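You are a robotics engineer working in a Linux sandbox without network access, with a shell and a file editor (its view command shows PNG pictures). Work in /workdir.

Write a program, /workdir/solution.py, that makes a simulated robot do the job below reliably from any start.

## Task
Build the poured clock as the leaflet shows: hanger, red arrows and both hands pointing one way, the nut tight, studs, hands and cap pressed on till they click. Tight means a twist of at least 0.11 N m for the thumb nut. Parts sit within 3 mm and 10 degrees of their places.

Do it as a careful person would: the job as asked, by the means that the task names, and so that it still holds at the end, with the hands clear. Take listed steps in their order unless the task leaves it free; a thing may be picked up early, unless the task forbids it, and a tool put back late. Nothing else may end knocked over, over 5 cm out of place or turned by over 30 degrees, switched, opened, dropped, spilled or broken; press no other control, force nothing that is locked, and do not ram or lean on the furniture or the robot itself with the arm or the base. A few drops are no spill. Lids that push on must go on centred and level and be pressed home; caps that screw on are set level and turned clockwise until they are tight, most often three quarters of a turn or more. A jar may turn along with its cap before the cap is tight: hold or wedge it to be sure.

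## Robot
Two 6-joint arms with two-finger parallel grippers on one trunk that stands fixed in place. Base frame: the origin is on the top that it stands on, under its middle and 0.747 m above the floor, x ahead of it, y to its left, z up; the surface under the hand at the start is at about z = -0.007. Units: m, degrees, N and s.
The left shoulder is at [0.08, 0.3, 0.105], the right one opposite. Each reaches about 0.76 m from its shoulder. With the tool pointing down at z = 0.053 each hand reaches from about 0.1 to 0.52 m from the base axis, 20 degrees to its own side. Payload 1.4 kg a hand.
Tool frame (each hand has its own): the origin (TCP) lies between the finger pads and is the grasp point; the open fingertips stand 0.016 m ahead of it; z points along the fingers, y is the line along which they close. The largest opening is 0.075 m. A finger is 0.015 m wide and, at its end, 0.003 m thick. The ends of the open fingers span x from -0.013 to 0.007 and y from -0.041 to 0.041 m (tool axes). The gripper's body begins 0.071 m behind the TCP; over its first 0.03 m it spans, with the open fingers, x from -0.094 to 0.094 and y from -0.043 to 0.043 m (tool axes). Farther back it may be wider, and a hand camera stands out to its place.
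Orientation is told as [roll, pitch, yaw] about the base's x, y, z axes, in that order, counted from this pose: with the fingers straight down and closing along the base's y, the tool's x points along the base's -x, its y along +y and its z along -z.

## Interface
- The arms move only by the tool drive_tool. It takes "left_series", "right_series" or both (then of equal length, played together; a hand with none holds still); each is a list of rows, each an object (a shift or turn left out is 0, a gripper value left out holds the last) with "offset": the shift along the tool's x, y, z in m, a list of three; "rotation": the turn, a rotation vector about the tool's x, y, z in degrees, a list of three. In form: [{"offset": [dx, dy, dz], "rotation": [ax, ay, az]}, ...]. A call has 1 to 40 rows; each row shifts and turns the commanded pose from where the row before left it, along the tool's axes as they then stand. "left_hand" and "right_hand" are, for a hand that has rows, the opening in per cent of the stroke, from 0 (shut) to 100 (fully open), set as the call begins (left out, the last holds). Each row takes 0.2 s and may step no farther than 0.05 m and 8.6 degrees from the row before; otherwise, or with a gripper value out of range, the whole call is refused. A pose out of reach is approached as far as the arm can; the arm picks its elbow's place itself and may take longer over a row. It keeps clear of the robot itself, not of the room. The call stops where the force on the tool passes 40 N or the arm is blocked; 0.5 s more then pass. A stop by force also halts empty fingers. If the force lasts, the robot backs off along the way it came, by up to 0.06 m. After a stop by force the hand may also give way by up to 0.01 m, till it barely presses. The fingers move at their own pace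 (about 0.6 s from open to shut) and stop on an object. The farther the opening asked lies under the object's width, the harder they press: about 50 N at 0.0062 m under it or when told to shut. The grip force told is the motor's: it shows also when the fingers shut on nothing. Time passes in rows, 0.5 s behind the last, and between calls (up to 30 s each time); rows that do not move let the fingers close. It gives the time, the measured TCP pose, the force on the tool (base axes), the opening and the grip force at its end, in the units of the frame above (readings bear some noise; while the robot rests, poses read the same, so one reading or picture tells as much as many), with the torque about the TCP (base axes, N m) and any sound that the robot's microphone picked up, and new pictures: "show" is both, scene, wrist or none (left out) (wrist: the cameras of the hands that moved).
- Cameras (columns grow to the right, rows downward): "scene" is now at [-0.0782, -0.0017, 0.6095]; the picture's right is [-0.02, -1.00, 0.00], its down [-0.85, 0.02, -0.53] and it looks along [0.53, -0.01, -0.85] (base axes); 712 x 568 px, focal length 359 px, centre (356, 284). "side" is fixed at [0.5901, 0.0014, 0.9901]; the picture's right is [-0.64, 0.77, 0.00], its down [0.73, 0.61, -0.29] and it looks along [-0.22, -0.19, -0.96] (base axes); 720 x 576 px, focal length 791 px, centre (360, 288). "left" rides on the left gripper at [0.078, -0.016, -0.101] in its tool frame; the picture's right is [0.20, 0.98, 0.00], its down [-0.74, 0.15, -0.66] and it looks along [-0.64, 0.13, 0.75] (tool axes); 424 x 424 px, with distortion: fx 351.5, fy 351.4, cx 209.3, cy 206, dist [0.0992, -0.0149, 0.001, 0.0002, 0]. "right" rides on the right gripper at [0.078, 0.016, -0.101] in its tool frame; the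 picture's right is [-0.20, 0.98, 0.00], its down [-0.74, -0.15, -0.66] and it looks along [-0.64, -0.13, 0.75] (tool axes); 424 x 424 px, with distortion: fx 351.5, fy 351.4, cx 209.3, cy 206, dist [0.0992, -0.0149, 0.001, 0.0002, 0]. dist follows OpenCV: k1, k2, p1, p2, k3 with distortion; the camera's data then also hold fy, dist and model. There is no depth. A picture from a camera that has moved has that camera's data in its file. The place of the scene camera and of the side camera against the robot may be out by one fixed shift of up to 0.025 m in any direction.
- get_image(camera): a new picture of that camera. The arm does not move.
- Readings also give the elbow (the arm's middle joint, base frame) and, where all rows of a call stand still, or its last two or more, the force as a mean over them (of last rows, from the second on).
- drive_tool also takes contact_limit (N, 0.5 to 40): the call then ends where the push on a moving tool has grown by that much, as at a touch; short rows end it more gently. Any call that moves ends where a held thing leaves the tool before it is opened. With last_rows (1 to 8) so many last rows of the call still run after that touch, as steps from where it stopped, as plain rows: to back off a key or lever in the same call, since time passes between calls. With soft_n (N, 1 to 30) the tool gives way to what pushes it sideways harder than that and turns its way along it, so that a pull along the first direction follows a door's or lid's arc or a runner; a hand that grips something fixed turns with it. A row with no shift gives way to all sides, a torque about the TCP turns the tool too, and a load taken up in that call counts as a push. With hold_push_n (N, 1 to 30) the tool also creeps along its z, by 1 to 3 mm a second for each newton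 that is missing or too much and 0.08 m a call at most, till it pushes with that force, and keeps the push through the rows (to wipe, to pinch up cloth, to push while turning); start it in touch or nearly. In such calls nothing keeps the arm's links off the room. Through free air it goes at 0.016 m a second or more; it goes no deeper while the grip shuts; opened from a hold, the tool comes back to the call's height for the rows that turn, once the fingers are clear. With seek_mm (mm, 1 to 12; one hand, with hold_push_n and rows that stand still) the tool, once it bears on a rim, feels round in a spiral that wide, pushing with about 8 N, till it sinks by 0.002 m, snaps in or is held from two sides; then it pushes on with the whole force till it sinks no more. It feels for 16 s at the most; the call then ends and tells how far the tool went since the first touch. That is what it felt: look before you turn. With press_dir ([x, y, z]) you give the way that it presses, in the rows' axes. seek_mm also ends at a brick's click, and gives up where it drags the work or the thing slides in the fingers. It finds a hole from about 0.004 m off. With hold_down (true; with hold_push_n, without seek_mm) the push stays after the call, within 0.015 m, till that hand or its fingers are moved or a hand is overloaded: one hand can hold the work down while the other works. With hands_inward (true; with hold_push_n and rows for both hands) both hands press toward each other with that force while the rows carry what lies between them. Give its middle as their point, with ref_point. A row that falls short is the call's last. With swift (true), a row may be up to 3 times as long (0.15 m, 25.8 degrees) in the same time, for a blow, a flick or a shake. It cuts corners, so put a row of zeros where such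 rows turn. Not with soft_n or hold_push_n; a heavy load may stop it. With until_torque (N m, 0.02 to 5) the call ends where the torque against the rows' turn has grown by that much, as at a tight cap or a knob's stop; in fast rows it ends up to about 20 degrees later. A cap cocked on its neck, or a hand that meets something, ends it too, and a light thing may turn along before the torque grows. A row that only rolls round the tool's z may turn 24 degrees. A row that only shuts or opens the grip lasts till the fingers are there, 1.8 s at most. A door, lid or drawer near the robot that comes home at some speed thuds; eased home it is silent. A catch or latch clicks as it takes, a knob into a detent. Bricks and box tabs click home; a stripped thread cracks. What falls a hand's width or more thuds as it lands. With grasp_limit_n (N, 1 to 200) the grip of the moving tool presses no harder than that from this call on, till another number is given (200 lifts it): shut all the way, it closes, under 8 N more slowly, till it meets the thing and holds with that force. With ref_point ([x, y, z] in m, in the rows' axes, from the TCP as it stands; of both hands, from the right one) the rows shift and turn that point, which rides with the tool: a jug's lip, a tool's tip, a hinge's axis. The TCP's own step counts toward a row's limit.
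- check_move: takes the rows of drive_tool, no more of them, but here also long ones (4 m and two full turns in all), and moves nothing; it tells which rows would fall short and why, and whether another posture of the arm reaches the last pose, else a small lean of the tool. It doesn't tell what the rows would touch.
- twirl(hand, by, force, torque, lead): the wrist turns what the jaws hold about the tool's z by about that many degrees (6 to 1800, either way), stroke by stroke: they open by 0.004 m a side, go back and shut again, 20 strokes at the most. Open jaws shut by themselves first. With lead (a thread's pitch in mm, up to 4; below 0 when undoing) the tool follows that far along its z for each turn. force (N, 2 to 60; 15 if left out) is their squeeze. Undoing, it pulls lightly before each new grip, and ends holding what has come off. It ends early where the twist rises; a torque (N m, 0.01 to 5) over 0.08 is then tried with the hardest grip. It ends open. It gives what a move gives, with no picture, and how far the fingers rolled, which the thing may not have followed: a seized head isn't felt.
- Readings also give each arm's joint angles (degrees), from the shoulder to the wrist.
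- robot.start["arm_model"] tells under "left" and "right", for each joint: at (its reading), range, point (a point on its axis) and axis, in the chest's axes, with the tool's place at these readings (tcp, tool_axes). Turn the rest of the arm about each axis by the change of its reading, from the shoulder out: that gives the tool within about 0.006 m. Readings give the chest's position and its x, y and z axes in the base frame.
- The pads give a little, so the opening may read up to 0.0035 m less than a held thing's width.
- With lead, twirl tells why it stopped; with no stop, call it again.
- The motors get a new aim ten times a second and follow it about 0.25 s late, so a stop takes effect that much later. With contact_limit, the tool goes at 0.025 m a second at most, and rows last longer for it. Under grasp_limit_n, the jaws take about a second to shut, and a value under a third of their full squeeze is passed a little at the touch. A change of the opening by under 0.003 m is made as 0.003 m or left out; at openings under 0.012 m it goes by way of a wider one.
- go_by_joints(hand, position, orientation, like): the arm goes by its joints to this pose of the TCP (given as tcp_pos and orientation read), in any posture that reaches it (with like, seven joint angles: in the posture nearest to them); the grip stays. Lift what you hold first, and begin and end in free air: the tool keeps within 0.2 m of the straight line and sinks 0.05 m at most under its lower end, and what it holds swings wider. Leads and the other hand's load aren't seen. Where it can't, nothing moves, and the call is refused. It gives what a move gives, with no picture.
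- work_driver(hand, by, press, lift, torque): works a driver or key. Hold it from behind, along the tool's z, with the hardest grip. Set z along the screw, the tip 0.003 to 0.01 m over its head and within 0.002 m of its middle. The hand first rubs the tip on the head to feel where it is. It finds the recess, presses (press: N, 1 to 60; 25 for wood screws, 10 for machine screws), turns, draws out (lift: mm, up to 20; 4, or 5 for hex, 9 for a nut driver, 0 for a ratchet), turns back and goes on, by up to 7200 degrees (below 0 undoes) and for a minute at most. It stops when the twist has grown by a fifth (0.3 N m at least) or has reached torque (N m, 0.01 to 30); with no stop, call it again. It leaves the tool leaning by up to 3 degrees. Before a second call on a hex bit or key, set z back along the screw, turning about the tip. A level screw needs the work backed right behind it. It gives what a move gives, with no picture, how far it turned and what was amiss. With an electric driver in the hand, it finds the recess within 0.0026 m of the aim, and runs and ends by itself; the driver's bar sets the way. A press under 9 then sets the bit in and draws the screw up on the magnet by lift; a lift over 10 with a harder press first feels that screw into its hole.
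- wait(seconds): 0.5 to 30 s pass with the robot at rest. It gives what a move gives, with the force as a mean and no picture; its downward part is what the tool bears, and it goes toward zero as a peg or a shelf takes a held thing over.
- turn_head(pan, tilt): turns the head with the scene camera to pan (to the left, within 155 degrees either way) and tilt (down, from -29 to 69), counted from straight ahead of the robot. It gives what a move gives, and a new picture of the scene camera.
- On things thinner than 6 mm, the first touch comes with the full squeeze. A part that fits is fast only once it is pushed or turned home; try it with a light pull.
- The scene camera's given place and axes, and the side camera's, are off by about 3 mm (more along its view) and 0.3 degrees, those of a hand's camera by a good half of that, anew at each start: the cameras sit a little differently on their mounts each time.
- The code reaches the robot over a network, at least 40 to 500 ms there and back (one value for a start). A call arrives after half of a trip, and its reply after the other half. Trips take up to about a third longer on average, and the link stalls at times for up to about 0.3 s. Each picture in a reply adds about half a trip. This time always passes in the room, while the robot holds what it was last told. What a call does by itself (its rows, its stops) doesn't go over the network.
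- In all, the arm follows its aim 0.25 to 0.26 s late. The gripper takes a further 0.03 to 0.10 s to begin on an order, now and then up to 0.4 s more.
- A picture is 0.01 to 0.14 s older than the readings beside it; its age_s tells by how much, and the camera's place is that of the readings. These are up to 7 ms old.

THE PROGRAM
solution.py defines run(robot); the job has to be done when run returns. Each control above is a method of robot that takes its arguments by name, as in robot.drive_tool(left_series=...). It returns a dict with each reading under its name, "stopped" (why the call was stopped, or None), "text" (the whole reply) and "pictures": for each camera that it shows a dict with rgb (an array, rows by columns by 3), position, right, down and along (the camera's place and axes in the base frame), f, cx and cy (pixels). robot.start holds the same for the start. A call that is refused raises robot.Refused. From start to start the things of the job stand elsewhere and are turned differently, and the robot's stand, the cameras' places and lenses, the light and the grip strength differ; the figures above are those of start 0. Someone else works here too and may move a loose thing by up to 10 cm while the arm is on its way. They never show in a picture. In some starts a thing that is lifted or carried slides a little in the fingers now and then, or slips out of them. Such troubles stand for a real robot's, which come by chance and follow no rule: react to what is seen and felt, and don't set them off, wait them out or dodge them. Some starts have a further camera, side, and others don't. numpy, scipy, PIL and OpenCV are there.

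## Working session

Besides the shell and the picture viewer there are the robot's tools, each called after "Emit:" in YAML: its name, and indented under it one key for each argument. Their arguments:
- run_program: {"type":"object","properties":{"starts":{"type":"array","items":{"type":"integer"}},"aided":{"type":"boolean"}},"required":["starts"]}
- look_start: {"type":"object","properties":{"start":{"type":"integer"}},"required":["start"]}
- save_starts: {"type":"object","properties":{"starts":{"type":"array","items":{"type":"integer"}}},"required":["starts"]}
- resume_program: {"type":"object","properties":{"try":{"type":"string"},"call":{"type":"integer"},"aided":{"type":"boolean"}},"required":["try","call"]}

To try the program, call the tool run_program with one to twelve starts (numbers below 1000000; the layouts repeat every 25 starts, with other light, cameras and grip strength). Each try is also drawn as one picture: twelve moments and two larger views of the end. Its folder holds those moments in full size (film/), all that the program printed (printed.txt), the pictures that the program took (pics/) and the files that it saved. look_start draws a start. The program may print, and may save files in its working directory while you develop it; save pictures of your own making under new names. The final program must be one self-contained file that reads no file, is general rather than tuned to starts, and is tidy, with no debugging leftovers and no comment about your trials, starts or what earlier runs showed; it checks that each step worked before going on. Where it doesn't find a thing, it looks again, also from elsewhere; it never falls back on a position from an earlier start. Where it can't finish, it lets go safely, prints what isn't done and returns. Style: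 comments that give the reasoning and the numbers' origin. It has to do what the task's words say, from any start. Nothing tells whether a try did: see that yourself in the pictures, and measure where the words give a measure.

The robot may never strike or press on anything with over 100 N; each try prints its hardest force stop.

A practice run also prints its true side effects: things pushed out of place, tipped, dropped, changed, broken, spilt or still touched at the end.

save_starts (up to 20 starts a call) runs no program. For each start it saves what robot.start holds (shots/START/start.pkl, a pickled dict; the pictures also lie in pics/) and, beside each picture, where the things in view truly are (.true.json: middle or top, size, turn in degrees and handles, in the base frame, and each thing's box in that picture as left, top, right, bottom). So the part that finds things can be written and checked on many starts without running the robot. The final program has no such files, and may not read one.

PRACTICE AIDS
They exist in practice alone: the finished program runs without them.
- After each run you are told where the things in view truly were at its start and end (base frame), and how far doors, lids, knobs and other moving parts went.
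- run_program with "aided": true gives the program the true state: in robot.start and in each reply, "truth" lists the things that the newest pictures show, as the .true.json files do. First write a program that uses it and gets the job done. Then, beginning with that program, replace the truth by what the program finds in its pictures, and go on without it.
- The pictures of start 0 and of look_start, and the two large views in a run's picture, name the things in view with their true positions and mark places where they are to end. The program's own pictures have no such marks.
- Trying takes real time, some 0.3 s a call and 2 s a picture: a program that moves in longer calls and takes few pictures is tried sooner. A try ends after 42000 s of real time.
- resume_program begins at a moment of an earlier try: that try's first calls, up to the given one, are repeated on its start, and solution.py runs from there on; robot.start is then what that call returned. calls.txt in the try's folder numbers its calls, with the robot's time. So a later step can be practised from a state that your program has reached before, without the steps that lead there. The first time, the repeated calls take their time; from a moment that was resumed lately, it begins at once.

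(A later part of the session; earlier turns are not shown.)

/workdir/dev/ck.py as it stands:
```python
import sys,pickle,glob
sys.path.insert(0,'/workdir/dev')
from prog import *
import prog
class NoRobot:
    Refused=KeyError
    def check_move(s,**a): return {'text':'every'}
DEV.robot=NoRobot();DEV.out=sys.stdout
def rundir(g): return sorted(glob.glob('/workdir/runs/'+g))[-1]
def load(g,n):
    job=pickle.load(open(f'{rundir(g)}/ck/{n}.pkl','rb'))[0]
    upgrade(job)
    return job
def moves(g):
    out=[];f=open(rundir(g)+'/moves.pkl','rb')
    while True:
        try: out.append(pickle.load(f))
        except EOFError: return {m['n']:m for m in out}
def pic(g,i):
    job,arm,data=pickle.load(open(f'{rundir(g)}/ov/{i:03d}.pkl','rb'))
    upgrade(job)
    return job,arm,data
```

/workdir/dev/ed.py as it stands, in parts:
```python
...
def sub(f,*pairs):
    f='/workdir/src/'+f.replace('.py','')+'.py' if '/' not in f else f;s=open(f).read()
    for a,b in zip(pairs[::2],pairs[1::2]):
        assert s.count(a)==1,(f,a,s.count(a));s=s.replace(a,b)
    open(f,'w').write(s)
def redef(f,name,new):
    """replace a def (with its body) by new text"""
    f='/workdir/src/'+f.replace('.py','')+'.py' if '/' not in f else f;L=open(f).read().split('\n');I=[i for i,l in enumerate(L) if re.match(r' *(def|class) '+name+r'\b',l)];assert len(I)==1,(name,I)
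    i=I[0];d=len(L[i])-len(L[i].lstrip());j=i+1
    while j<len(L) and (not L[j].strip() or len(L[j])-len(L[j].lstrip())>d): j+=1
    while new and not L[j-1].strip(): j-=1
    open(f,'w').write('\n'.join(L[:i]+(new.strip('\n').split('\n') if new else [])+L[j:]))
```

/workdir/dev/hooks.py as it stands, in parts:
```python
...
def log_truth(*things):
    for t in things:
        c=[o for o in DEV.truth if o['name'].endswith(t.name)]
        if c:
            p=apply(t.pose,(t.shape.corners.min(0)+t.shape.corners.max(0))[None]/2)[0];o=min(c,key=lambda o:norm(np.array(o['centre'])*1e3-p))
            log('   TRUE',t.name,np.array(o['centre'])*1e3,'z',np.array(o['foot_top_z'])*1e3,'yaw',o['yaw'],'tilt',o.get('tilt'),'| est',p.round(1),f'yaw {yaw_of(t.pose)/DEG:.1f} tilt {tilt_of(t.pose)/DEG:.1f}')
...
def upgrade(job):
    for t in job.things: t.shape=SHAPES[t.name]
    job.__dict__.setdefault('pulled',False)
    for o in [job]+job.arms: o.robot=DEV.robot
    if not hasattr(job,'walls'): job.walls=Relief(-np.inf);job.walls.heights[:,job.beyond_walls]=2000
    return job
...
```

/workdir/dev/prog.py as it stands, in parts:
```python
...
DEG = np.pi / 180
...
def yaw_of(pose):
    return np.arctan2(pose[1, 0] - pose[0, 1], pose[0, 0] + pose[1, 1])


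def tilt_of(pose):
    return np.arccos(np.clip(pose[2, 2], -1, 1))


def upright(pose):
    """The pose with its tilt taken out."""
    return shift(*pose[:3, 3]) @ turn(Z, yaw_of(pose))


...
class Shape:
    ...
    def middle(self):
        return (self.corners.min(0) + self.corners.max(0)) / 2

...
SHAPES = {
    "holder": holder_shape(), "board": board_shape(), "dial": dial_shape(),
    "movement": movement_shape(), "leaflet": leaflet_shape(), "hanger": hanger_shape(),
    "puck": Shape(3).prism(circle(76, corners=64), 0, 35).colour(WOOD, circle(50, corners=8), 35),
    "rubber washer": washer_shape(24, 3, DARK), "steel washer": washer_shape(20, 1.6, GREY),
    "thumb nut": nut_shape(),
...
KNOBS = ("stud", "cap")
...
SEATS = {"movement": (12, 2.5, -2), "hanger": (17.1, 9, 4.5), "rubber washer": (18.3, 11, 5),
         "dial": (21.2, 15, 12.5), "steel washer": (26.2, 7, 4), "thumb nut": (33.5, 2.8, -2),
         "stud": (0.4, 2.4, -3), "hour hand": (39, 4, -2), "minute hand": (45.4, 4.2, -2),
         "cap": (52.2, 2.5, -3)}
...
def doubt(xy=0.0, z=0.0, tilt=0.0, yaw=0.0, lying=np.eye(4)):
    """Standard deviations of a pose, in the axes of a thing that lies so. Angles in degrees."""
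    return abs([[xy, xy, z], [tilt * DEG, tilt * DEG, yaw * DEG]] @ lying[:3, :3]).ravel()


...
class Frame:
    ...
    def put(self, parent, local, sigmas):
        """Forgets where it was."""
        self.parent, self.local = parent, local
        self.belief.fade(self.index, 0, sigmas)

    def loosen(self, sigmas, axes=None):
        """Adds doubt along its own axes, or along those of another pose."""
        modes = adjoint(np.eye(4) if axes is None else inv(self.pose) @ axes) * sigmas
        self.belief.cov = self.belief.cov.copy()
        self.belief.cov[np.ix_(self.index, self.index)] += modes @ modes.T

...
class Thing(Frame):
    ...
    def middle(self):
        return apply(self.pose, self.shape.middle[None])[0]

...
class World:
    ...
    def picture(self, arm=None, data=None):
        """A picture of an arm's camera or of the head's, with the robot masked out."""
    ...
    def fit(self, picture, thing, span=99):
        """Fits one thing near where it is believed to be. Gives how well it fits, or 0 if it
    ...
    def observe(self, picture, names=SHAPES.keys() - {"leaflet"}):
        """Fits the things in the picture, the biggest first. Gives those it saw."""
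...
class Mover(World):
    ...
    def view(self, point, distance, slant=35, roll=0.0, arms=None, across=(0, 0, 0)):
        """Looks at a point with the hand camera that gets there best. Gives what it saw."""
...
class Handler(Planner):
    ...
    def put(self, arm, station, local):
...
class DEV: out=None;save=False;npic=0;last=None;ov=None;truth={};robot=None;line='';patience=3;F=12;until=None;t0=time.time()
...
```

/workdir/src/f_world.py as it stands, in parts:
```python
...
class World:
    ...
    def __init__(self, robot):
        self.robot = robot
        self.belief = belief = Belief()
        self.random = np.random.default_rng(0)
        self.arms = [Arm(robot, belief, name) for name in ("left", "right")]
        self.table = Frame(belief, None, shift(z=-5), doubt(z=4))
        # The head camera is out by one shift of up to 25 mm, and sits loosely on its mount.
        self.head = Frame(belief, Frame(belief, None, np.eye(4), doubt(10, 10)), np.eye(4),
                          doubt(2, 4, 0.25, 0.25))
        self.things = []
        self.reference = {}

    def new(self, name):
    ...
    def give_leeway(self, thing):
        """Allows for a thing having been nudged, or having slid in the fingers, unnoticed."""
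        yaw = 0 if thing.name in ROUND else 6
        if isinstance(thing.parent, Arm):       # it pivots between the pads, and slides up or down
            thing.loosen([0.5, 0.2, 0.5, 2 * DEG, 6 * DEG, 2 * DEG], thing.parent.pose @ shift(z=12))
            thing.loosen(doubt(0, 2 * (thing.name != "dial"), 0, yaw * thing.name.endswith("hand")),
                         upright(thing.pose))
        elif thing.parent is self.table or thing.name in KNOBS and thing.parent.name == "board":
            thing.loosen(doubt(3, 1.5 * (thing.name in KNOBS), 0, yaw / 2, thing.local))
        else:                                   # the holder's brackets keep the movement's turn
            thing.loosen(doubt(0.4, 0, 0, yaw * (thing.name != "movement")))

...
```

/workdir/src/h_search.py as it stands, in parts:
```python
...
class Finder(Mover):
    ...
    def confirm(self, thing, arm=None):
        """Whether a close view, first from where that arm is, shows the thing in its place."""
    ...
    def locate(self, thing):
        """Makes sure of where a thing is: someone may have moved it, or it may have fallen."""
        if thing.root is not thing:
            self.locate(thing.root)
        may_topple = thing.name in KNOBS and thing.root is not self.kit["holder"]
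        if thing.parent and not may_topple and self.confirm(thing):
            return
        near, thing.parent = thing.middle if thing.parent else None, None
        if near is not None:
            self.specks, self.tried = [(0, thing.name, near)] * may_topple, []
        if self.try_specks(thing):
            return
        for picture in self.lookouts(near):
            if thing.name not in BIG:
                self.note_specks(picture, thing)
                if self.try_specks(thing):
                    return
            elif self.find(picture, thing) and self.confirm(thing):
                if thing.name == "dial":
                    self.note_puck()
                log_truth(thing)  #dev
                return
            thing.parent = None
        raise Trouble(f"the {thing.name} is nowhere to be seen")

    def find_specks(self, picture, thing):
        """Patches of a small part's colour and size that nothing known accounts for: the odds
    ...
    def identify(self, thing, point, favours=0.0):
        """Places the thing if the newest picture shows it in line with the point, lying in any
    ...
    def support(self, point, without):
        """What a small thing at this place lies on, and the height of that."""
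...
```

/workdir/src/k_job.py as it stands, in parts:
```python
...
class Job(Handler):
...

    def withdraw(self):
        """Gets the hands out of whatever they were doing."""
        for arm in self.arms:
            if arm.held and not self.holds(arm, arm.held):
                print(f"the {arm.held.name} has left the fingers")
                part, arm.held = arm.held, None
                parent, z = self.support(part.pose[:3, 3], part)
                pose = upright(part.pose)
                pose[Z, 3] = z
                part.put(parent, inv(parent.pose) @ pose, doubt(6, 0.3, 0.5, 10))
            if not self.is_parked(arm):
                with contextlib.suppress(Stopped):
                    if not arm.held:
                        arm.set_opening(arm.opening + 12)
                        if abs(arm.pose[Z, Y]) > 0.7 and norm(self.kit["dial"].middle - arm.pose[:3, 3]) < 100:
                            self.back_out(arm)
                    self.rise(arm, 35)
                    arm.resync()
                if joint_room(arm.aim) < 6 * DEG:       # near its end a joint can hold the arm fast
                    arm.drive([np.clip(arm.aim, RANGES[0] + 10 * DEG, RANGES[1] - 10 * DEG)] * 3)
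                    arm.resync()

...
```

View /workdir/v/a.png

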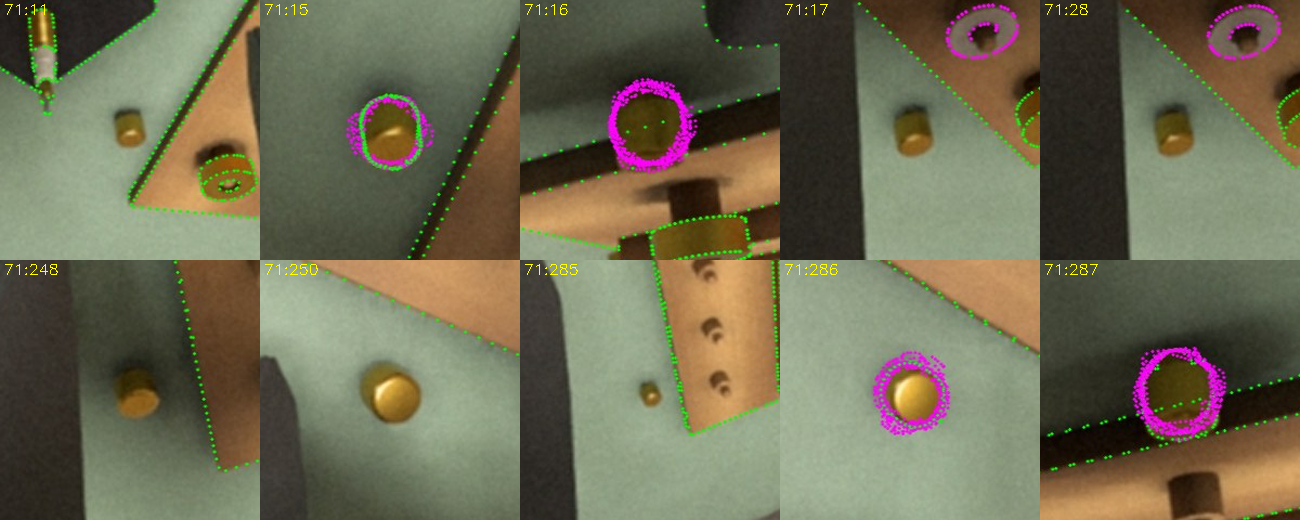

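```bash
cd /workdir/dev; grep -n -A42 "^def rough_fit" ../src/d_vision.py; ./E <<'X'
from ck import *
import prog,sys
def test(R,ids,name,sig):
    for i in ids:
        j,arm,d=pic(R,i);t=j.kit[name];p=j.picture(arm,d)
        j.observe(p,[n for n in SHAPES if n not in(name,'leaflet')]);t.loosen(sig,upright(t.pose));prog.DEV.line=''
        m=j.fit(p,t);print(R,i,round(m,2),prog.DEV.line,t.middle.round(1),round(yaw_of(t.pose)/DEG),round(tilt_of(t.pose)/DEG))
for sig in (doubt(5,3,6,12),doubt(5,4,10,12)):
    test('070_start38',(36,37,38,39),'movement',sig)
    test('070_start71',(315,316,317),'minute hand',sig)
    test('070_start38',(23,),'hour hand',sig)
X
```

```text
234:def rough_fit(outline, riders, random, span):
235-    """Where the doubt spans several pixels, tries poses drawn from it against ever less
236-    blurred edges and colours, within some span (mm and degrees). What rides on the thing
237-    helps. Gives the change of the mean."""
238-    picture, thing = outline.picture, outline.thing
239-    pose, slopes = thing.seen_from(picture.camera)
240-    cov = slopes @ thing.belief.cov @ slopes.T + np.diag(doubt(0.01, 0.01, 0.01, 0.01) ** 2)
241-    root = np.linalg.cholesky(inv(inv(cov) + np.diag(doubt(span, 99, 99, span) ** -2)))
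242-    flow = outline.trace(pose)[2].reshape(-1, 6) @ root / np.sqrt(len(outline.edges))
243-    _, sizes, modes = np.linalg.svd(flow, full_matrices=False)
244-    if sizes[0] < 1.2:
245-        return 0
246-    modes = modes @ root.T
247-    points, normals, spots = [], [], []
248-    parts = [outline] + [rider for rider in riders if len(rider.edges)]
249-    for part in parts:
250-        local = part.thing.within(thing)
251-        points.append(apply(local, part.edges[:, :3]))
252-        normals.append(part.trace(pose @ local)[1])
253-        spots.append(np.c_[apply(local, part.spots[:, :3]), part.spots[:, 3:]])
254-    points, normals, spots = (np.concatenate(a) for a in (points, normals, spots))
255-    some = random.permutation(len(points))[:160]
256-    count = int(np.clip(40 * np.prod(np.hypot(1, sizes / 6)), 300, 2500))
257-    draws = random.normal(0, 1.3, (count, 6))
258-    draws[0] = 0
259-    for blur in (7, 4, 4, 2, 2, 1)[0 if sizes[0] > 12 else 2 if sizes[0] > 4 else 3:]:
260-        poses = pose @ twist(draws @ modes)
261-        pixels = picture.project(apply(poses, points[some]))
262-        merit = (picture.along_edge(pixels, normals[some], blur).mean(1) * (1 + 1.2 * blur)
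263-                 + picture.colour_match(poses, spots, blur) / (1 + len(parts))
264-                 - 0.004 * (draws ** 2).sum(1))
265-        best = draws[np.argsort(-merit)[:count // 30]]
266-        nudge = random.normal(0, 1, (count // 2, 6)) / np.hypot(1.5, sizes / (0.5 * blur))
267-        draws = np.r_[best, np.resize(best, nudge.shape) + nudge]
268-    return thing.belief.cov @ slopes.T @ inv(cov) @ (best[0] @ modes)
269-
270-
271-def fine_fit(outline, prior):
272-    """Pulls the outline onto the picture's edges, as an iterated Kalman update from the mean
273-    prior. Gives the share of the points that then lie on an edge."""
274-    picture, thing, belief = outline.picture, outline.thing, outline.thing.belief
275-    for reach in (4, 3, 2, 1.5):
276-        pose, slopes = thing.seen_from(picture.camera)
070_start38 36 1.1  move(133 0.92 1.0 m1.4) [ 449.2 -265.4   36.7] 120 7
   p1: move(133 0.92 1.0 m1.4)
070_start38 37 1.12  move(157 0.94 1.0 m1.3) [ 449.  -265.4   37.1] 120 7
   p2: move(157 0.94 1.0 m1.3)
070_start38 38 1.11  move(144 0.93 1.0 m1.2) [ 449.  -265.4   36.7] 120 6
   p3: move(144 0.93 1.0 m1.2)
070_start38 39 1.13  move(152 0.95 1.0 m1.3) [ 450.2 -265.    37.6] 119 7
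   p4: move(152 0.95 1.0 m1.3)
070_start71 315 1.14  minu(110 0.96 1.0 m1.7) [ 753.4 -356.1   17.4] 152 3
   p5: minu(110 0.96 1.0 m1.7)
070_start71 316 1.11  minu(123 0.93 0.8 m1.6) [ 752.9 -356.3   18.3] 151 2
   p6: minu(123 0.93 0.8 m1.6)
070_start71 317 1.08  minu(115 0.90 0.8 m1.6) [ 754.5 -359.    18.3] 152 2
   p7: minu(115 0.90 0.8 m1.6)
070_start38 23 1.0  hour(51 0.82 0.7 m0.9) [ 668.9 -389.1   16. ] 132 1
   p8: hour(51 0.82 0.7 m0.9)
070_start38 36 1.1  move(167 0.92 1.0 m1.1) [ 448.7 -265.3   37.4] 120 7
   p9: move(167 0.92 1.0 m1.1)
070_start38 37 0.89  move(112 0.71 1.0 m0.9) [ 448.9 -265.4   37.3] 120 7
   p10: move(112 0.71 1.0 m0.9)
070_start38 38 0.94  move(117 0.76 1.0 m0.8) [ 448.9 -265.3   36.9] 120 6
   p11: move(117 0.76 1.0 m0.8)
070_start38 39 1.11  move(160 0.93 1.0 m1.0) [ 449.7 -265.    37.9] 119 7
   p12: move(160 0.93 1.0 m1.0)
070_start71 315 1.16  minu(103 0.98 1.0 m1.6) [ 753.5 -356.1   17.3] 152 3
   p13: minu(103 0.98 1.0 m1.6)
070_start71 316 0.99  minu(115 0.81 1.0 m0.9) [ 749.5 -350.9   20.3] 135 6
   p14: minu(115 0.81 1.0 m0.9)
070_start71 317 1.12  minu(112 0.94 0.6 m1.1) [ 750.9 -356.8   19. ] 146 2
   p15: minu(112 0.94 0.6 m1.1)
070_start38 23 1.04  hour(51 0.86 0.7 m0.8) [ 668.9 -389.1   15.9] 132 1
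```

```bash
cd /workdir/dev; ./E <<'X'
from ed import *
sub('f_world.py','''        self.reference = {}
''','''        self.reference = {}             # the table's colour in each camera's pictures
        self.sought = None              # a thing that may have been pushed or dropped
''',
'''        elif thing.parent is self.table or thing.name in KNOBS''','''        elif thing is self.sought:              # it may lie tipped over an edge
            thing.loosen(doubt(5, 3, 6, 2 * yaw), upright(thing.pose))
        elif thing.parent is self.table or thing.name in KNOBS''')
sub('h_search.py','''        if thing.parent and not may_topple and self.confirm(thing):
            return
''','''        self.sought = thing
        in_place, self.sought = thing.parent and not may_topple and self.confirm(thing), None
        if in_place:
            return
''')
redef('h_search.py','try_specks','''    def speck_near(self, thing, point, within):
        """The place of a patch like the thing in the newest picture, if one is near the point."""
        specks = [(odds + norm(place - point) / 10, *place)
                  for odds, place in (self.find_specks(self.last, thing) if self.last else [])
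                  if norm(place - point) < within and odds < 2]
        return specks and min(specks)[1:]

    def try_specks(self, thing):
        """Looks at the likeliest places. A drop of paint can pass for a knob from one side,
        and a knob on its side for an upright one, so a look from elsewhere decides."""
        for _ in range(10):
            specks = [speck for speck in self.specks if speck[1] == thing.name]
            if not specks:
                break
            point = min(specks, key=lambda speck: speck[0])[2]
            self.specks = [speck for speck in self.specks
                           if speck[1] != thing.name or norm(speck[2] - point) > 14]
            self.view(point, 170, 25)
            if place := self.speck_near(thing, point, 25):
                favours = self.identify(thing, np.array(place))
            if thing.parent:
                point, thing.parent = thing.middle, None
                for slant, roll in ((65, 60), (45, -60)):       # the first may show it in shadow
                    self.view(point, 140, slant, roll)
                    if self.last:
                        self.identify(thing, point, favours)
                    if thing.parent:
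                        log_truth(thing)  #dev
                        return True
                    if not self.speck_near(thing, point, 8):
                        break
            self.tried.append(point)
        return False
''')
sub('k_job.py','''                print(f"the {arm.held.name} has left the fingers")
                part, arm.held = arm.held, None
                parent, z = self.support(part.pose[:3, 3], part)
                pose = upright(part.pose)
                pose[Z, 3] = z
                part.put(parent, inv(parent.pose) @ pose, doubt(6, 0.3, 0.5, 10))
''','''                self.note_fall(arm)
''',
'''    def withdraw(self):''','''    def note_fall(self, arm):
        """A part that has left the fingers is first looked for right below them."""
        part, arm.held, movement = arm.held, None, self.kit["movement"]
        print(f"the {part.name} has left the fingers")
        pose, (parent, z) = upright(part.pose), self.support(part.pose[:3, 3], part)
        if part.name not in ("movement", "stud") and norm((pose - movement.pose)[:2, 3]) < 4:
            parent, z = movement, movement.pose[Z, 3] + SEATS[part.name][0] + 2.5   # on the shaft
        pose[Z, 3] = z
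        part.put(parent, inv(parent.pose) @ pose, doubt(6, 0.3 + 2 * (parent is movement), 0.5, 10))

    def withdraw(self):''')
X
sed -i "s/job.__dict__.setdefault('pulled',False)/job.__dict__.setdefault('pulled',False);job.__dict__.setdefault('sought',None)/" hooks.py; python build.py run; echo "070_start38 94" > resume.txt
```

```text
(no output)
```

Emit:
resume_program:
  try: "070_start38"
  call: 94
  aided: true

```text
start 38: the program ran to its end; ended at 1941 s after 921 calls; force stops 0; side effects: none; picture: runs/072_start38/film.png
truly, at the start (base frame, m): clock holder middle [0.43, -0.268, 0.012], turned 122.0 degrees; clock movement middle [0.299, -0.44, 0.024], turned -75.0 degrees; steel hanger middle [0.607, -0.345, 0.014], turned -48.0 degrees; rubber washer middle [0.504, -0.438, 0.015], turned -138.0 degrees; poured dial middle [0.344, -0.052, 0.033], turned -118.0 degrees; steel washer middle [0.537, -0.476, 0.014], turned -138.0 degrees; thumb nut middle [0.571, -0.513, 0.017], turned -138.0 degrees; hour stud middle [0.723, -0.303, 0.002], turned -138.0 degrees; hour stud middle [0.326, -0.341, 0.002], turned 130.0 degrees; hour stud middle [0.746, -0.323, 0.002], turned -153.0 degrees; hour stud middle [0.612, -0.521, 0.01], turned -148.0 degrees; hour hand middle [0.664, -0.382, 0.017], turned 132.0 degrees; minute hand middle [0.687, -0.429, 0.017], turned 132.0 degrees; red cap middle [0.296, -0.171, 0.001], turned -84.0 degrees
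truly, at the end (base frame, m): clock holder middle [0.43, -0.268, 0.012], turned 122.0 degrees; clock movement middle [0.44, -0.262, 0.036], turned 122.0 degrees; steel hanger middle [0.419, -0.274, 0.025], turned 119.0 degrees; rubber washer middle [0.44, -0.262, 0.027], turned -123.0 degrees; poured dial middle [0.44, -0.262, 0.031], turned 117.0 degrees; steel washer middle [0.44, -0.262, 0.034], turned -116.0 degrees; thumb nut middle [0.44, -0.262, 0.039], turned -122.0 degrees; hour stud middle [0.386, -0.289, 0.036], turned -143.0 degrees; hour stud middle [0.467, -0.315, 0.036], turned 137.0 degrees; hour stud middle [0.412, -0.209, 0.036], turned -105.0 degrees; hour stud middle [0.493, -0.235, 0.036], turned -122.0 degrees; hour hand middle [0.426, -0.27, 0.049], turned 121.0 degrees; minute hand middle [0.415, -0.279, 0.056], turned 125.0 degrees; red cap middle [0.44, -0.262, 0.065], turned -113.0 degrees
the movement has left the fingers
the dial does not go into its place
the dial does not go into its place
The clock is built.
```

Emit:
run_program:
  starts: [116,120,29,25,53,56,107,84]
  aided: true

```text
start 116: the program ran to its end; ended at 1253 s after 663 calls; force stops 0; side effects: none; picture: runs/073_start116/film.png
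truly, at the start (base frame, m): clock holder middle [0.374, -0.182, 0.015], turned -39.0 degrees; clock movement middle [0.309, -0.321, 0.027], turned 53.0 degrees; steel hanger middle [0.645, -0.267, 0.017], turned -37.0 degrees; rubber washer middle [0.561, -0.378, 0.018], turned -127.0 degrees; poured dial middle [0.191, -0.06, 0.036], turned -95.0 degrees; steel washer middle [0.601, -0.408, 0.017], turned -127.0 degrees; thumb nut middle [0.641, -0.438, 0.02], turned -127.0 degrees; hour stud middle [0.371, -0.382, 0.005], turned -66.0 degrees; hour stud middle [0.248, -0.371, 0.005], turned -19.0 degrees; hour stud middle [0.405, -0.368, 0.005], turned -105.0 degrees; hour hand middle [0.708, -0.292, 0.019], turned 143.0 degrees; minute hand middle [0.739, -0.333, 0.019], turned 143.0 degrees; red cap middle [0.418, -0.331, 0.004], turned -157.0 degrees; parts board middle [0.661, -0.346, 0.011], turned -37.0 degrees; wooden puck middle [0.191, -0.06, 0.016], turned -135.0 degrees; leaflet middle [0.545, 0.028, 0.131], turned -44.0 degrees
truly, at the end (base frame, m): clock holder middle [0.374, -0.182, 0.015], turned -39.0 degrees; clock movement middle [0.366, -0.192, 0.039], turned -39.0 degrees; steel hanger middle [0.381, -0.174, 0.028], turned -39.0 degrees; poured dial middle [0.366, -0.192, 0.034], turned -39.0 degrees; steel washer middle [0.366, -0.192, 0.037], turned -105.0 degrees; thumb nut middle [0.366, -0.192, 0.042], turned -107.0 degrees; hour stud middle [0.413, -0.23, 0.039], turned 171.0 degrees; hour stud middle [0.403, -0.145, 0.039], turned -67.0 degrees; hour stud middle [0.328, -0.239, 0.039], turned 2.0 degrees; hour stud middle [0.319, -0.155, 0.038], turned -63.0 degrees; hour hand middle [0.376, -0.18, 0.052], turned -38.0 degrees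; minute hand middle [0.385, -0.169, 0.059], turned -39.0 degrees; red cap middle [0.366, -0.192, 0.068], turned -127.0 degrees; wooden puck middle [0.192, -0.059, 0.016], turned -135.0 degrees
a pose is out of the right arm's reach
The clock is built.

start 120: the program ran to its end; ended at 158 s after 92 calls; force stops 0; side effects: none; picture: runs/073_start120/film.png
truly, at the start (base frame, m): clock holder middle [0.496, -0.216, 0.015], turned -40.0 degrees; clock movement middle [0.148, -0.194, 0.027], turned 162.0 degrees; steel hanger middle [0.615, -0.357, 0.017], turned -44.0 degrees; rubber washer middle [0.518, -0.457, 0.018], turned -134.0 degrees; poured dial middle [0.3, -0.035, 0.036], turned -72.0 degrees; steel washer middle [0.554, -0.492, 0.017], turned -134.0 degrees; thumb nut middle [0.59, -0.527, 0.02], turned -134.0 degrees; hour stud middle [0.66, -0.251, 0.005], turned -15.0 degrees; hour stud middle [0.361, -0.185, 0.005], turned -158.0 degrees; hour stud middle [0.731, -0.499, 0.005], turned -61.0 degrees; hour stud middle [0.647, -0.299, 0.005], turned 136.0 degrees; hour hand middle [0.674, -0.39, 0.019], turned 136.0 degrees; minute hand middle [0.7, -0.435, 0.019], turned 136.0 degrees; red cap middle [0.293, -0.258, 0.004], turned 109.0 degrees; leaflet middle [0.578, 0.024, 0.131], turned -43.0 degrees
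truly, at the end (base frame, m): clock holder middle [0.496, -0.216, 0.015], turned -40.0 degrees; clock movement middle [0.148, -0.194, 0.027], turned 162.0 degrees; steel hanger middle [0.615, -0.357, 0.017], turned -44.0 degrees; rubber washer middle [0.518, -0.457, 0.018], turned -134.0 degrees; poured dial middle [0.3, -0.035, 0.036], turned -72.0 degrees; steel washer middle [0.554, -0.492, 0.017], turned -134.0 degrees; thumb nut middle [0.59, -0.527, 0.02], turned -134.0 degrees; hour stud middle [0.728, -0.204, 0.005], turned -95.0 degrees; hour stud middle [0.361, -0.185, 0.005], turned -158.0 degrees; hour stud middle [0.731, -0.499, 0.005], turned -61.0 degrees; hour stud middle [0.647, -0.299, 0.005], turned 136.0 degrees; hour hand middle [0.674, -0.39, 0.019], turned 136.0 degrees; minute hand middle [0.7, -0.435, 0.019], turned 136.0 degrees; red cap middle [0.293, -0.258, 0.004], turned 109.0 degrees; leaflet middle [0.578, 0.024, 0.131], turned -43.0 degrees; parts board middle [0.621, -0.438, 0.011], turned -44.0 degrees
CRASH ose)
                            ^^^^
NameError: name 'pose' is not defined. Did you mean: 'poses'?

start 29: the program ran to its end; ended at 1150 s after 675 calls; force stops 0; side effects: none; picture: runs/073_start29/film.png
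truly, at the start (base frame, m): clock holder middle [0.547, -0.199, 0.015], turned -141.0 degrees; clock movement middle [0.417, -0.461, 0.027], turned -109.0 degrees; steel hanger middle [0.633, -0.351, 0.017], turned -44.0 degrees; rubber washer middle [0.537, -0.452, 0.018], turned -134.0 degrees; poured dial middle [0.293, -0.057, 0.036], turned -72.0 degrees; steel washer middle [0.573, -0.486, 0.017], turned -134.0 degrees; thumb nut middle [0.609, -0.521, 0.02], turned -134.0 degrees; hour stud middle [0.738, -0.337, 0.005], turned 80.0 degrees; hour stud middle [0.49, -0.368, 0.005], turned -20.0 degrees; hour stud middle [0.675, -0.299, 0.005], turned -28.0 degrees; hour stud middle [0.509, -0.529, 0.005], turned 18.0 degrees; hour hand middle [0.693, -0.383, 0.019], turned 136.0 degrees; minute hand middle [0.719, -0.428, 0.019], turned 136.0 degrees; red cap middle [0.226, -0.342, 0.004], turned -151.0 degrees; leaflet middle [0.661, 0.003, 0.131], turned -52.0 degrees
truly, at the end (base frame, m): clock holder middle [0.547, -0.199, 0.015], turned -141.0 degrees; clock movement middle [0.539, -0.188, 0.039], turned -141.0 degrees; steel hanger middle [0.553, -0.207, 0.028], turned -143.0 degrees; rubber washer middle [0.539, -0.187, 0.03], turned -107.0 degrees; poured dial middle [0.539, -0.188, 0.034], turned -142.0 degrees; steel washer middle [0.539, -0.188, 0.037], turned -108.0 degrees; thumb nut middle [0.539, -0.188, 0.042], turned -110.0 degrees; hour stud middle [0.586, -0.151, 0.039], turned 118.0 degrees; hour stud middle [0.576, -0.235, 0.039], turned -2.0 degrees; hour stud middle [0.501, -0.142, 0.039], turned -19.0 degrees; hour stud middle [0.492, -0.226, 0.039], turned 58.0 degrees; hour hand middle [0.549, -0.201, 0.052], turned -142.0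 degrees; minute hand middle [0.558, -0.212, 0.059], turned -141.0 degrees; red cap middle [0.539, -0.188, 0.068], turned -102.0 degrees
The clock is built.

start 25: the program ran to its end; ended at 943 s after 644 calls; force stops 0; side effects: none; picture: runs/073_start25/film.png
truly, at the start (base frame, m): clock holder middle [0.36, 0.098, 0.007], turned -98.0 degrees; clock movement middle [0.175, -0.009, 0.019], turned -98.0 degrees; steel hanger middle [0.406, -0.138, 0.009], turned -93.0 degrees; rubber washer middle [0.267, -0.131, 0.01], turned 177.0 degrees; poured dial middle [0.202, 0.164, 0.028], turned -161.0 degrees; steel washer middle [0.265, -0.181, 0.009], turned 177.0 degrees; thumb nut middle [0.262, -0.231, 0.013], turned 177.0 degrees; hour stud middle [0.316, -0.324, -0.003], turned 94.0 degrees; hour stud middle [0.165, -0.204, -0.003], turned 123.0 degrees; hour stud middle [0.253, -0.27, 0.005], turned -32.0 degrees; hour stud middle [0.25, -0.055, -0.003], turned -7.0 degrees; hour hand middle [0.42, -0.204, 0.012], turned 87.0 degrees; minute hand middle [0.404, -0.253, 0.012], turned 87.0 degrees; red cap middle [0.179, 0.06, -0.003], turned -178.0 degrees; parts board middle [0.349, -0.195, 0.003], turned -93.0 degrees; wooden puck middle [0.202, 0.164, 0.008], turned 159.0 degrees
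truly, at the end (base frame, m): clock holder middle [0.36, 0.098, 0.007], turned -98.0 degrees; clock movement middle [0.349, 0.1, 0.031], turned -98.0 degrees; steel hanger middle [0.371, 0.095, 0.02], turned -101.0 degrees; rubber washer middle [0.348, 0.1, 0.022], turned -153.0 degrees; poured dial middle [0.348, 0.099, 0.026], turned -104.0 degrees; steel washer middle [0.349, 0.1, 0.029], turned -158.0 degrees; thumb nut middle [0.349, 0.1, 0.034], turned -161.0 degrees; hour stud middle [0.407, 0.085, 0.031], turned 150.0 degrees; hour stud middle [0.334, 0.041, 0.031], turned 169.0 degrees; hour stud middle [0.29, 0.114, 0.031], turned 44.0 degrees; hour stud middle [0.363, 0.157, 0.031], turned 30.0 degrees; hour hand middle [0.365, 0.097, 0.045], turned -99.0 degrees; minute hand middle [0.379, 0.096, 0.051], turned -98.0 degrees; red cap middle [0.349, 0.1, 0.061], turned -147.0 degrees; parts board middle [0.349, -0.195, 0.003], turned -93.0 degrees; wooden puck middle [0.202, 0.163, 0.008], turned 159.0 degrees
The clock is built.

start 53: the program ran to its end; ended at 985 s after 598 calls; force stops 0; side effects: none; picture: runs/073_start53/film.png
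truly, at the start (base frame, m): clock holder middle [0.32, -0.21, 0.012], turned -42.0 degrees; clock movement middle [0.096, -0.11, 0.025], turned 154.0 degrees; steel hanger middle [0.549, -0.205, 0.015], turned -52.0 degrees; rubber washer middle [0.44, -0.291, 0.016], turned -142.0 degrees; poured dial middle [0.206, -0.007, 0.034], turned -69.0 degrees; steel washer middle [0.471, -0.331, 0.015], turned -142.0 degrees; thumb nut middle [0.502, -0.37, 0.018], turned -142.0 degrees; hour stud middle [0.58, -0.136, 0.003], turned -84.0 degrees; hour stud middle [0.484, -0.109, 0.003], turned 158.0 degrees; hour stud middle [0.481, -0.435, 0.003], turned 32.0 degrees; hour hand middle [0.603, -0.246, 0.017], turned 128.0 degrees; minute hand middle [0.623, -0.293, 0.017], turned 128.0 degrees; parts board middle [0.544, -0.286, 0.009], turned -52.0 degrees; wooden puck middle [0.206, -0.007, 0.014], turned -109.0 degrees; leaflet middle [0.553, 0.095, 0.129], turned -38.0 degrees
truly, at the end (base frame, m): clock holder middle [0.32, -0.21, 0.012], turned -42.0 degrees; clock movement middle [0.311, -0.219, 0.037], turned -42.0 degrees; rubber washer middle [0.311, -0.219, 0.028], turned -125.0 degrees; poured dial middle [0.311, -0.218, 0.032], turned -41.0 degrees; steel washer middle [0.311, -0.219, 0.035], turned -127.0 degrees; thumb nut middle [0.311, -0.219, 0.04], turned -119.0 degrees; hour stud middle [0.356, -0.258, 0.036], turned -115.0 degrees; hour stud middle [0.351, -0.173, 0.036], turned 157.0 degrees; hour stud middle [0.271, -0.263, 0.036], turned 129.0 degrees; hour stud middle [0.266, -0.179, 0.036], turned 40.0 degrees; hour hand middle [0.322, -0.207, 0.05], turned -42.0 degrees; minute hand middle [0.332, -0.197, 0.057], turned -43.0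 degrees; red cap middle [0.311, -0.219, 0.066], turned -85.0 degrees
The clock is built.

start 56: the program ran to its end; ended at 978 s after 660 calls; force stops 0; side effects: none; picture: runs/073_start56/film.png
truly, at the start (base frame, m): clock holder middle [0.374, -0.222, 0.014], turned -104.0 degrees; clock movement middle [0.147, -0.108, 0.026], turned -165.0 degrees; steel hanger middle [0.361, -0.406, 0.016], turned -86.0 degrees; rubber washer middle [0.222, -0.416, 0.017], turned -176.0 degrees; poured dial middle [0.411, 0.094, 0.035], turned -151.0 degrees; steel washer middle [0.226, -0.465, 0.016], turned -176.0 degrees; thumb nut middle [0.229, -0.515, 0.019], turned -176.0 degrees; hour stud middle [0.501, -0.398, 0.004], turned -65.0 degrees; hour stud middle [0.153, -0.184, 0.004], turned 38.0 degrees; hour stud middle [0.262, -0.468, 0.012], turned 173.0 degrees; hour hand middle [0.383, -0.469, 0.019], turned 94.0 degrees; minute hand middle [0.373, -0.52, 0.019], turned 94.0 degrees; red cap middle [0.415, -0.076, 0.003], turned -137.0 degrees; parts board middle [0.311, -0.469, 0.01], turned -86.0 degrees; wooden puck middle [0.411, 0.094, 0.015], turned 169.0 degrees
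truly, at the end (base frame, m): clock holder middle [0.374, -0.222, 0.014], turned -104.0 degrees; clock movement middle [0.361, -0.218, 0.038], turned -104.0 degrees; steel hanger middle [0.385, -0.224, 0.027], turned -104.0 degrees; rubber washer middle [0.361, -0.218, 0.029], turned -130.0 degrees; poured dial middle [0.361, -0.218, 0.033], turned -106.0 degrees; thumb nut middle [0.361, -0.218, 0.041], turned -122.0 degrees; hour stud middle [0.345, -0.276, 0.038], turned -3.0 degrees; hour stud middle [0.419, -0.234, 0.038], turned 55.0 degrees; hour stud middle [0.303, -0.202, 0.038], turned 23.0 degrees; hour stud middle [0.377, -0.16, 0.038], turned -151.0 degrees; hour hand middle [0.377, -0.222, 0.051], turned -103.0 degrees; minute hand middle [0.391, -0.225, 0.058], turned -103.0 degrees; red cap middle [0.361, -0.218, 0.067], turned -151.0 degrees; parts board middle [0.311, -0.469, 0.01], turned -86.0 degrees; wooden puck middle [0.411, 0.094, 0.015], turned 169.0 degrees
The clock is built.

start 107: the program ran to its end; ended at 901 s after 549 calls; force stops 0; side effects: none; picture: runs/073_start107/film.png
truly, at the start (base frame, m): clock holder middle [0.285, 0.092, 0.009], turned 177.0 degrees; clock movement middle [0.093, 0.16, 0.021], turned -157.0 degrees; steel hanger middle [0.328, -0.096, 0.011], turned -87.0 degrees; rubber washer middle [0.189, -0.103, 0.012], turned -177.0 degrees; poured dial middle [0.227, 0.303, 0.03], turned -174.0 degrees; steel washer middle [0.191, -0.153, 0.012], turned -177.0 degrees; thumb nut middle [0.194, -0.203, 0.015], turned -177.0 degrees; hour stud middle [0.126, -0.055, 0.0], turned -33.0 degrees; hour stud middle [0.14, -0.17, 0.0], turned 3.0 degrees; hour stud middle [0.423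, -0.05, 0.0], turned -26.0 degrees; hour stud middle [0.197, -0.283, 0.0], turned -30.0 degrees; hour hand middle [0.349, -0.16, 0.014], turned 93.0 degrees; minute hand middle [0.337, -0.21, 0.014], turned 93.0 degrees; red cap middle [0.093, -0.097, -0.001], turned -157.0 degrees; leaflet middle [0.561, 0.184, 0.125], turned -92.0 degrees; parts board middle [0.277, -0.158, 0.005], turned -87.0 degrees
truly, at the end (base frame, m): clock holder middle [0.285, 0.092, 0.009], turned 177.0 degrees; clock movement middle [0.286, 0.104, 0.033], turned 177.0 degrees; steel hanger middle [0.287, 0.08, 0.022], turned -178.0 degrees; rubber washer middle [0.285, 0.104, 0.024], turned -155.0 degrees; poured dial middle [0.286, 0.103, 0.028], turned 180.0 degrees; steel washer middle [0.192, -0.153, 0.012], turned -177.0 degrees; thumb nut middle [0.194, -0.203, 0.015], turned -177.0 degrees; hour stud middle [0.126, -0.055, 0.0], turned -33.0 degrees; hour stud middle [0.14, -0.17, 0.0], turned 3.0 degrees; hour stud middle [0.423, -0.05, 0.0], turned -26.0 degrees; hour stud middle [0.197, -0.283, 0.0], turned -30.0 degrees; hour hand middle [0.349, -0.16, 0.014], turned 93.0 degrees; minute hand middle [0.337, -0.21, 0.014], turned 93.0 degrees; red cap middle [0.093, -0.097, -0.001], turned -157.0 degrees; wooden puck middle [0.228, 0.302, 0.01], turned 147.0 degrees; parts board middle [0.277, -0.158, 0.005], turned -87.0 degrees
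the steel washer is not seen where it should be
the steel washer is nowhere to be seen
the steel washer is nowhere to be seen
the steel washer is nowhere to be seen
Stopping: the steel washer could not be put in its place.
Not done: steel washer, thumb nut, stud, stud, stud, stud, hour hand, minute hand, cap

start 84: the program ran to its end; ended at 961 s after 634 calls; force stops 0; side effects: none; picture: runs/073_start84/film.png
truly, at the start (base frame, m): clock holder middle [0.411, 0.127, 0.008], turned -171.0 degrees; clock movement middle [0.249, 0.165, 0.021], turned -59.0 degrees; steel hanger middle [0.436, -0.066, 0.011], turned -85.0 degrees; rubber washer middle [0.298, -0.077, 0.012], turned -175.0 degrees; poured dial middle [0.36, 0.345, 0.03], turned -100.0 degrees; steel washer middle [0.302, -0.127, 0.011], turned -175.0 degrees; thumb nut middle [0.306, -0.177, 0.014], turned -175.0 degrees; hour stud middle [0.346, -0.244, -0.001], turned -24.0 degrees; hour stud middle [0.278, -0.258, -0.001], turned -143.0 degrees; hour stud middle [0.418, -0.023, -0.001], turned 102.0 degrees; hour stud middle [0.226, -0.216, -0.001], turned 53.0 degrees; hour hand middle [0.459, -0.129, 0.013], turned 95.0 degrees; minute hand middle [0.449, -0.18, 0.013], turned 95.0 degrees; red cap middle [0.219, -0.079, -0.002], turned 169.0 degrees; wooden puck middle [0.36, 0.345, 0.01], turned -140.0 degrees; parts board middle [0.387, -0.13, 0.005], turned -85.0 degrees
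truly, at the end (base frame, m): clock holder middle [0.411, 0.127, 0.008], turned -171.0 degrees; clock movement middle [0.409, 0.139, 0.033], turned -172.0 degrees; steel hanger middle [0.413, 0.116, 0.022], turned -173.0 degrees; rubber washer middle [0.41, 0.14, 0.024], turned -147.0 degrees; poured dial middle [0.41, 0.139, 0.028], turned -176.0 degrees; steel washer middle [0.41, 0.139, 0.031], turned -141.0 degrees; thumb nut middle [0.409, 0.139, 0.036], turned -142.0 degrees; hour stud middle [0.47, 0.143, 0.032], turned -20.0 degrees; hour stud middle [0.405, 0.199, 0.032], turned -90.0 degrees; hour stud middle [0.414, 0.079, 0.032], turned 67.0 degrees; hour stud middle [0.35, 0.135, 0.032], turned 96.0 degrees; hour hand middle [0.411, 0.123, 0.046], turned -172.0 degrees; minute hand middle [0.413, 0.11, 0.053], turned -172.0 degrees; red cap middle [0.409, 0.139, 0.062], turned 40.0 degrees; wooden puck middle [0.36, 0.344, 0.01], turned -140.0 degrees; parts board middle [0.387, -0.13, 0.005], turned -85.0 degrees
the left arm stopped: stopped in row 8 (left hand): the held thing left the tool; the commanded pose is now the measured one
the cap has left the fingers
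The clock is built.
```

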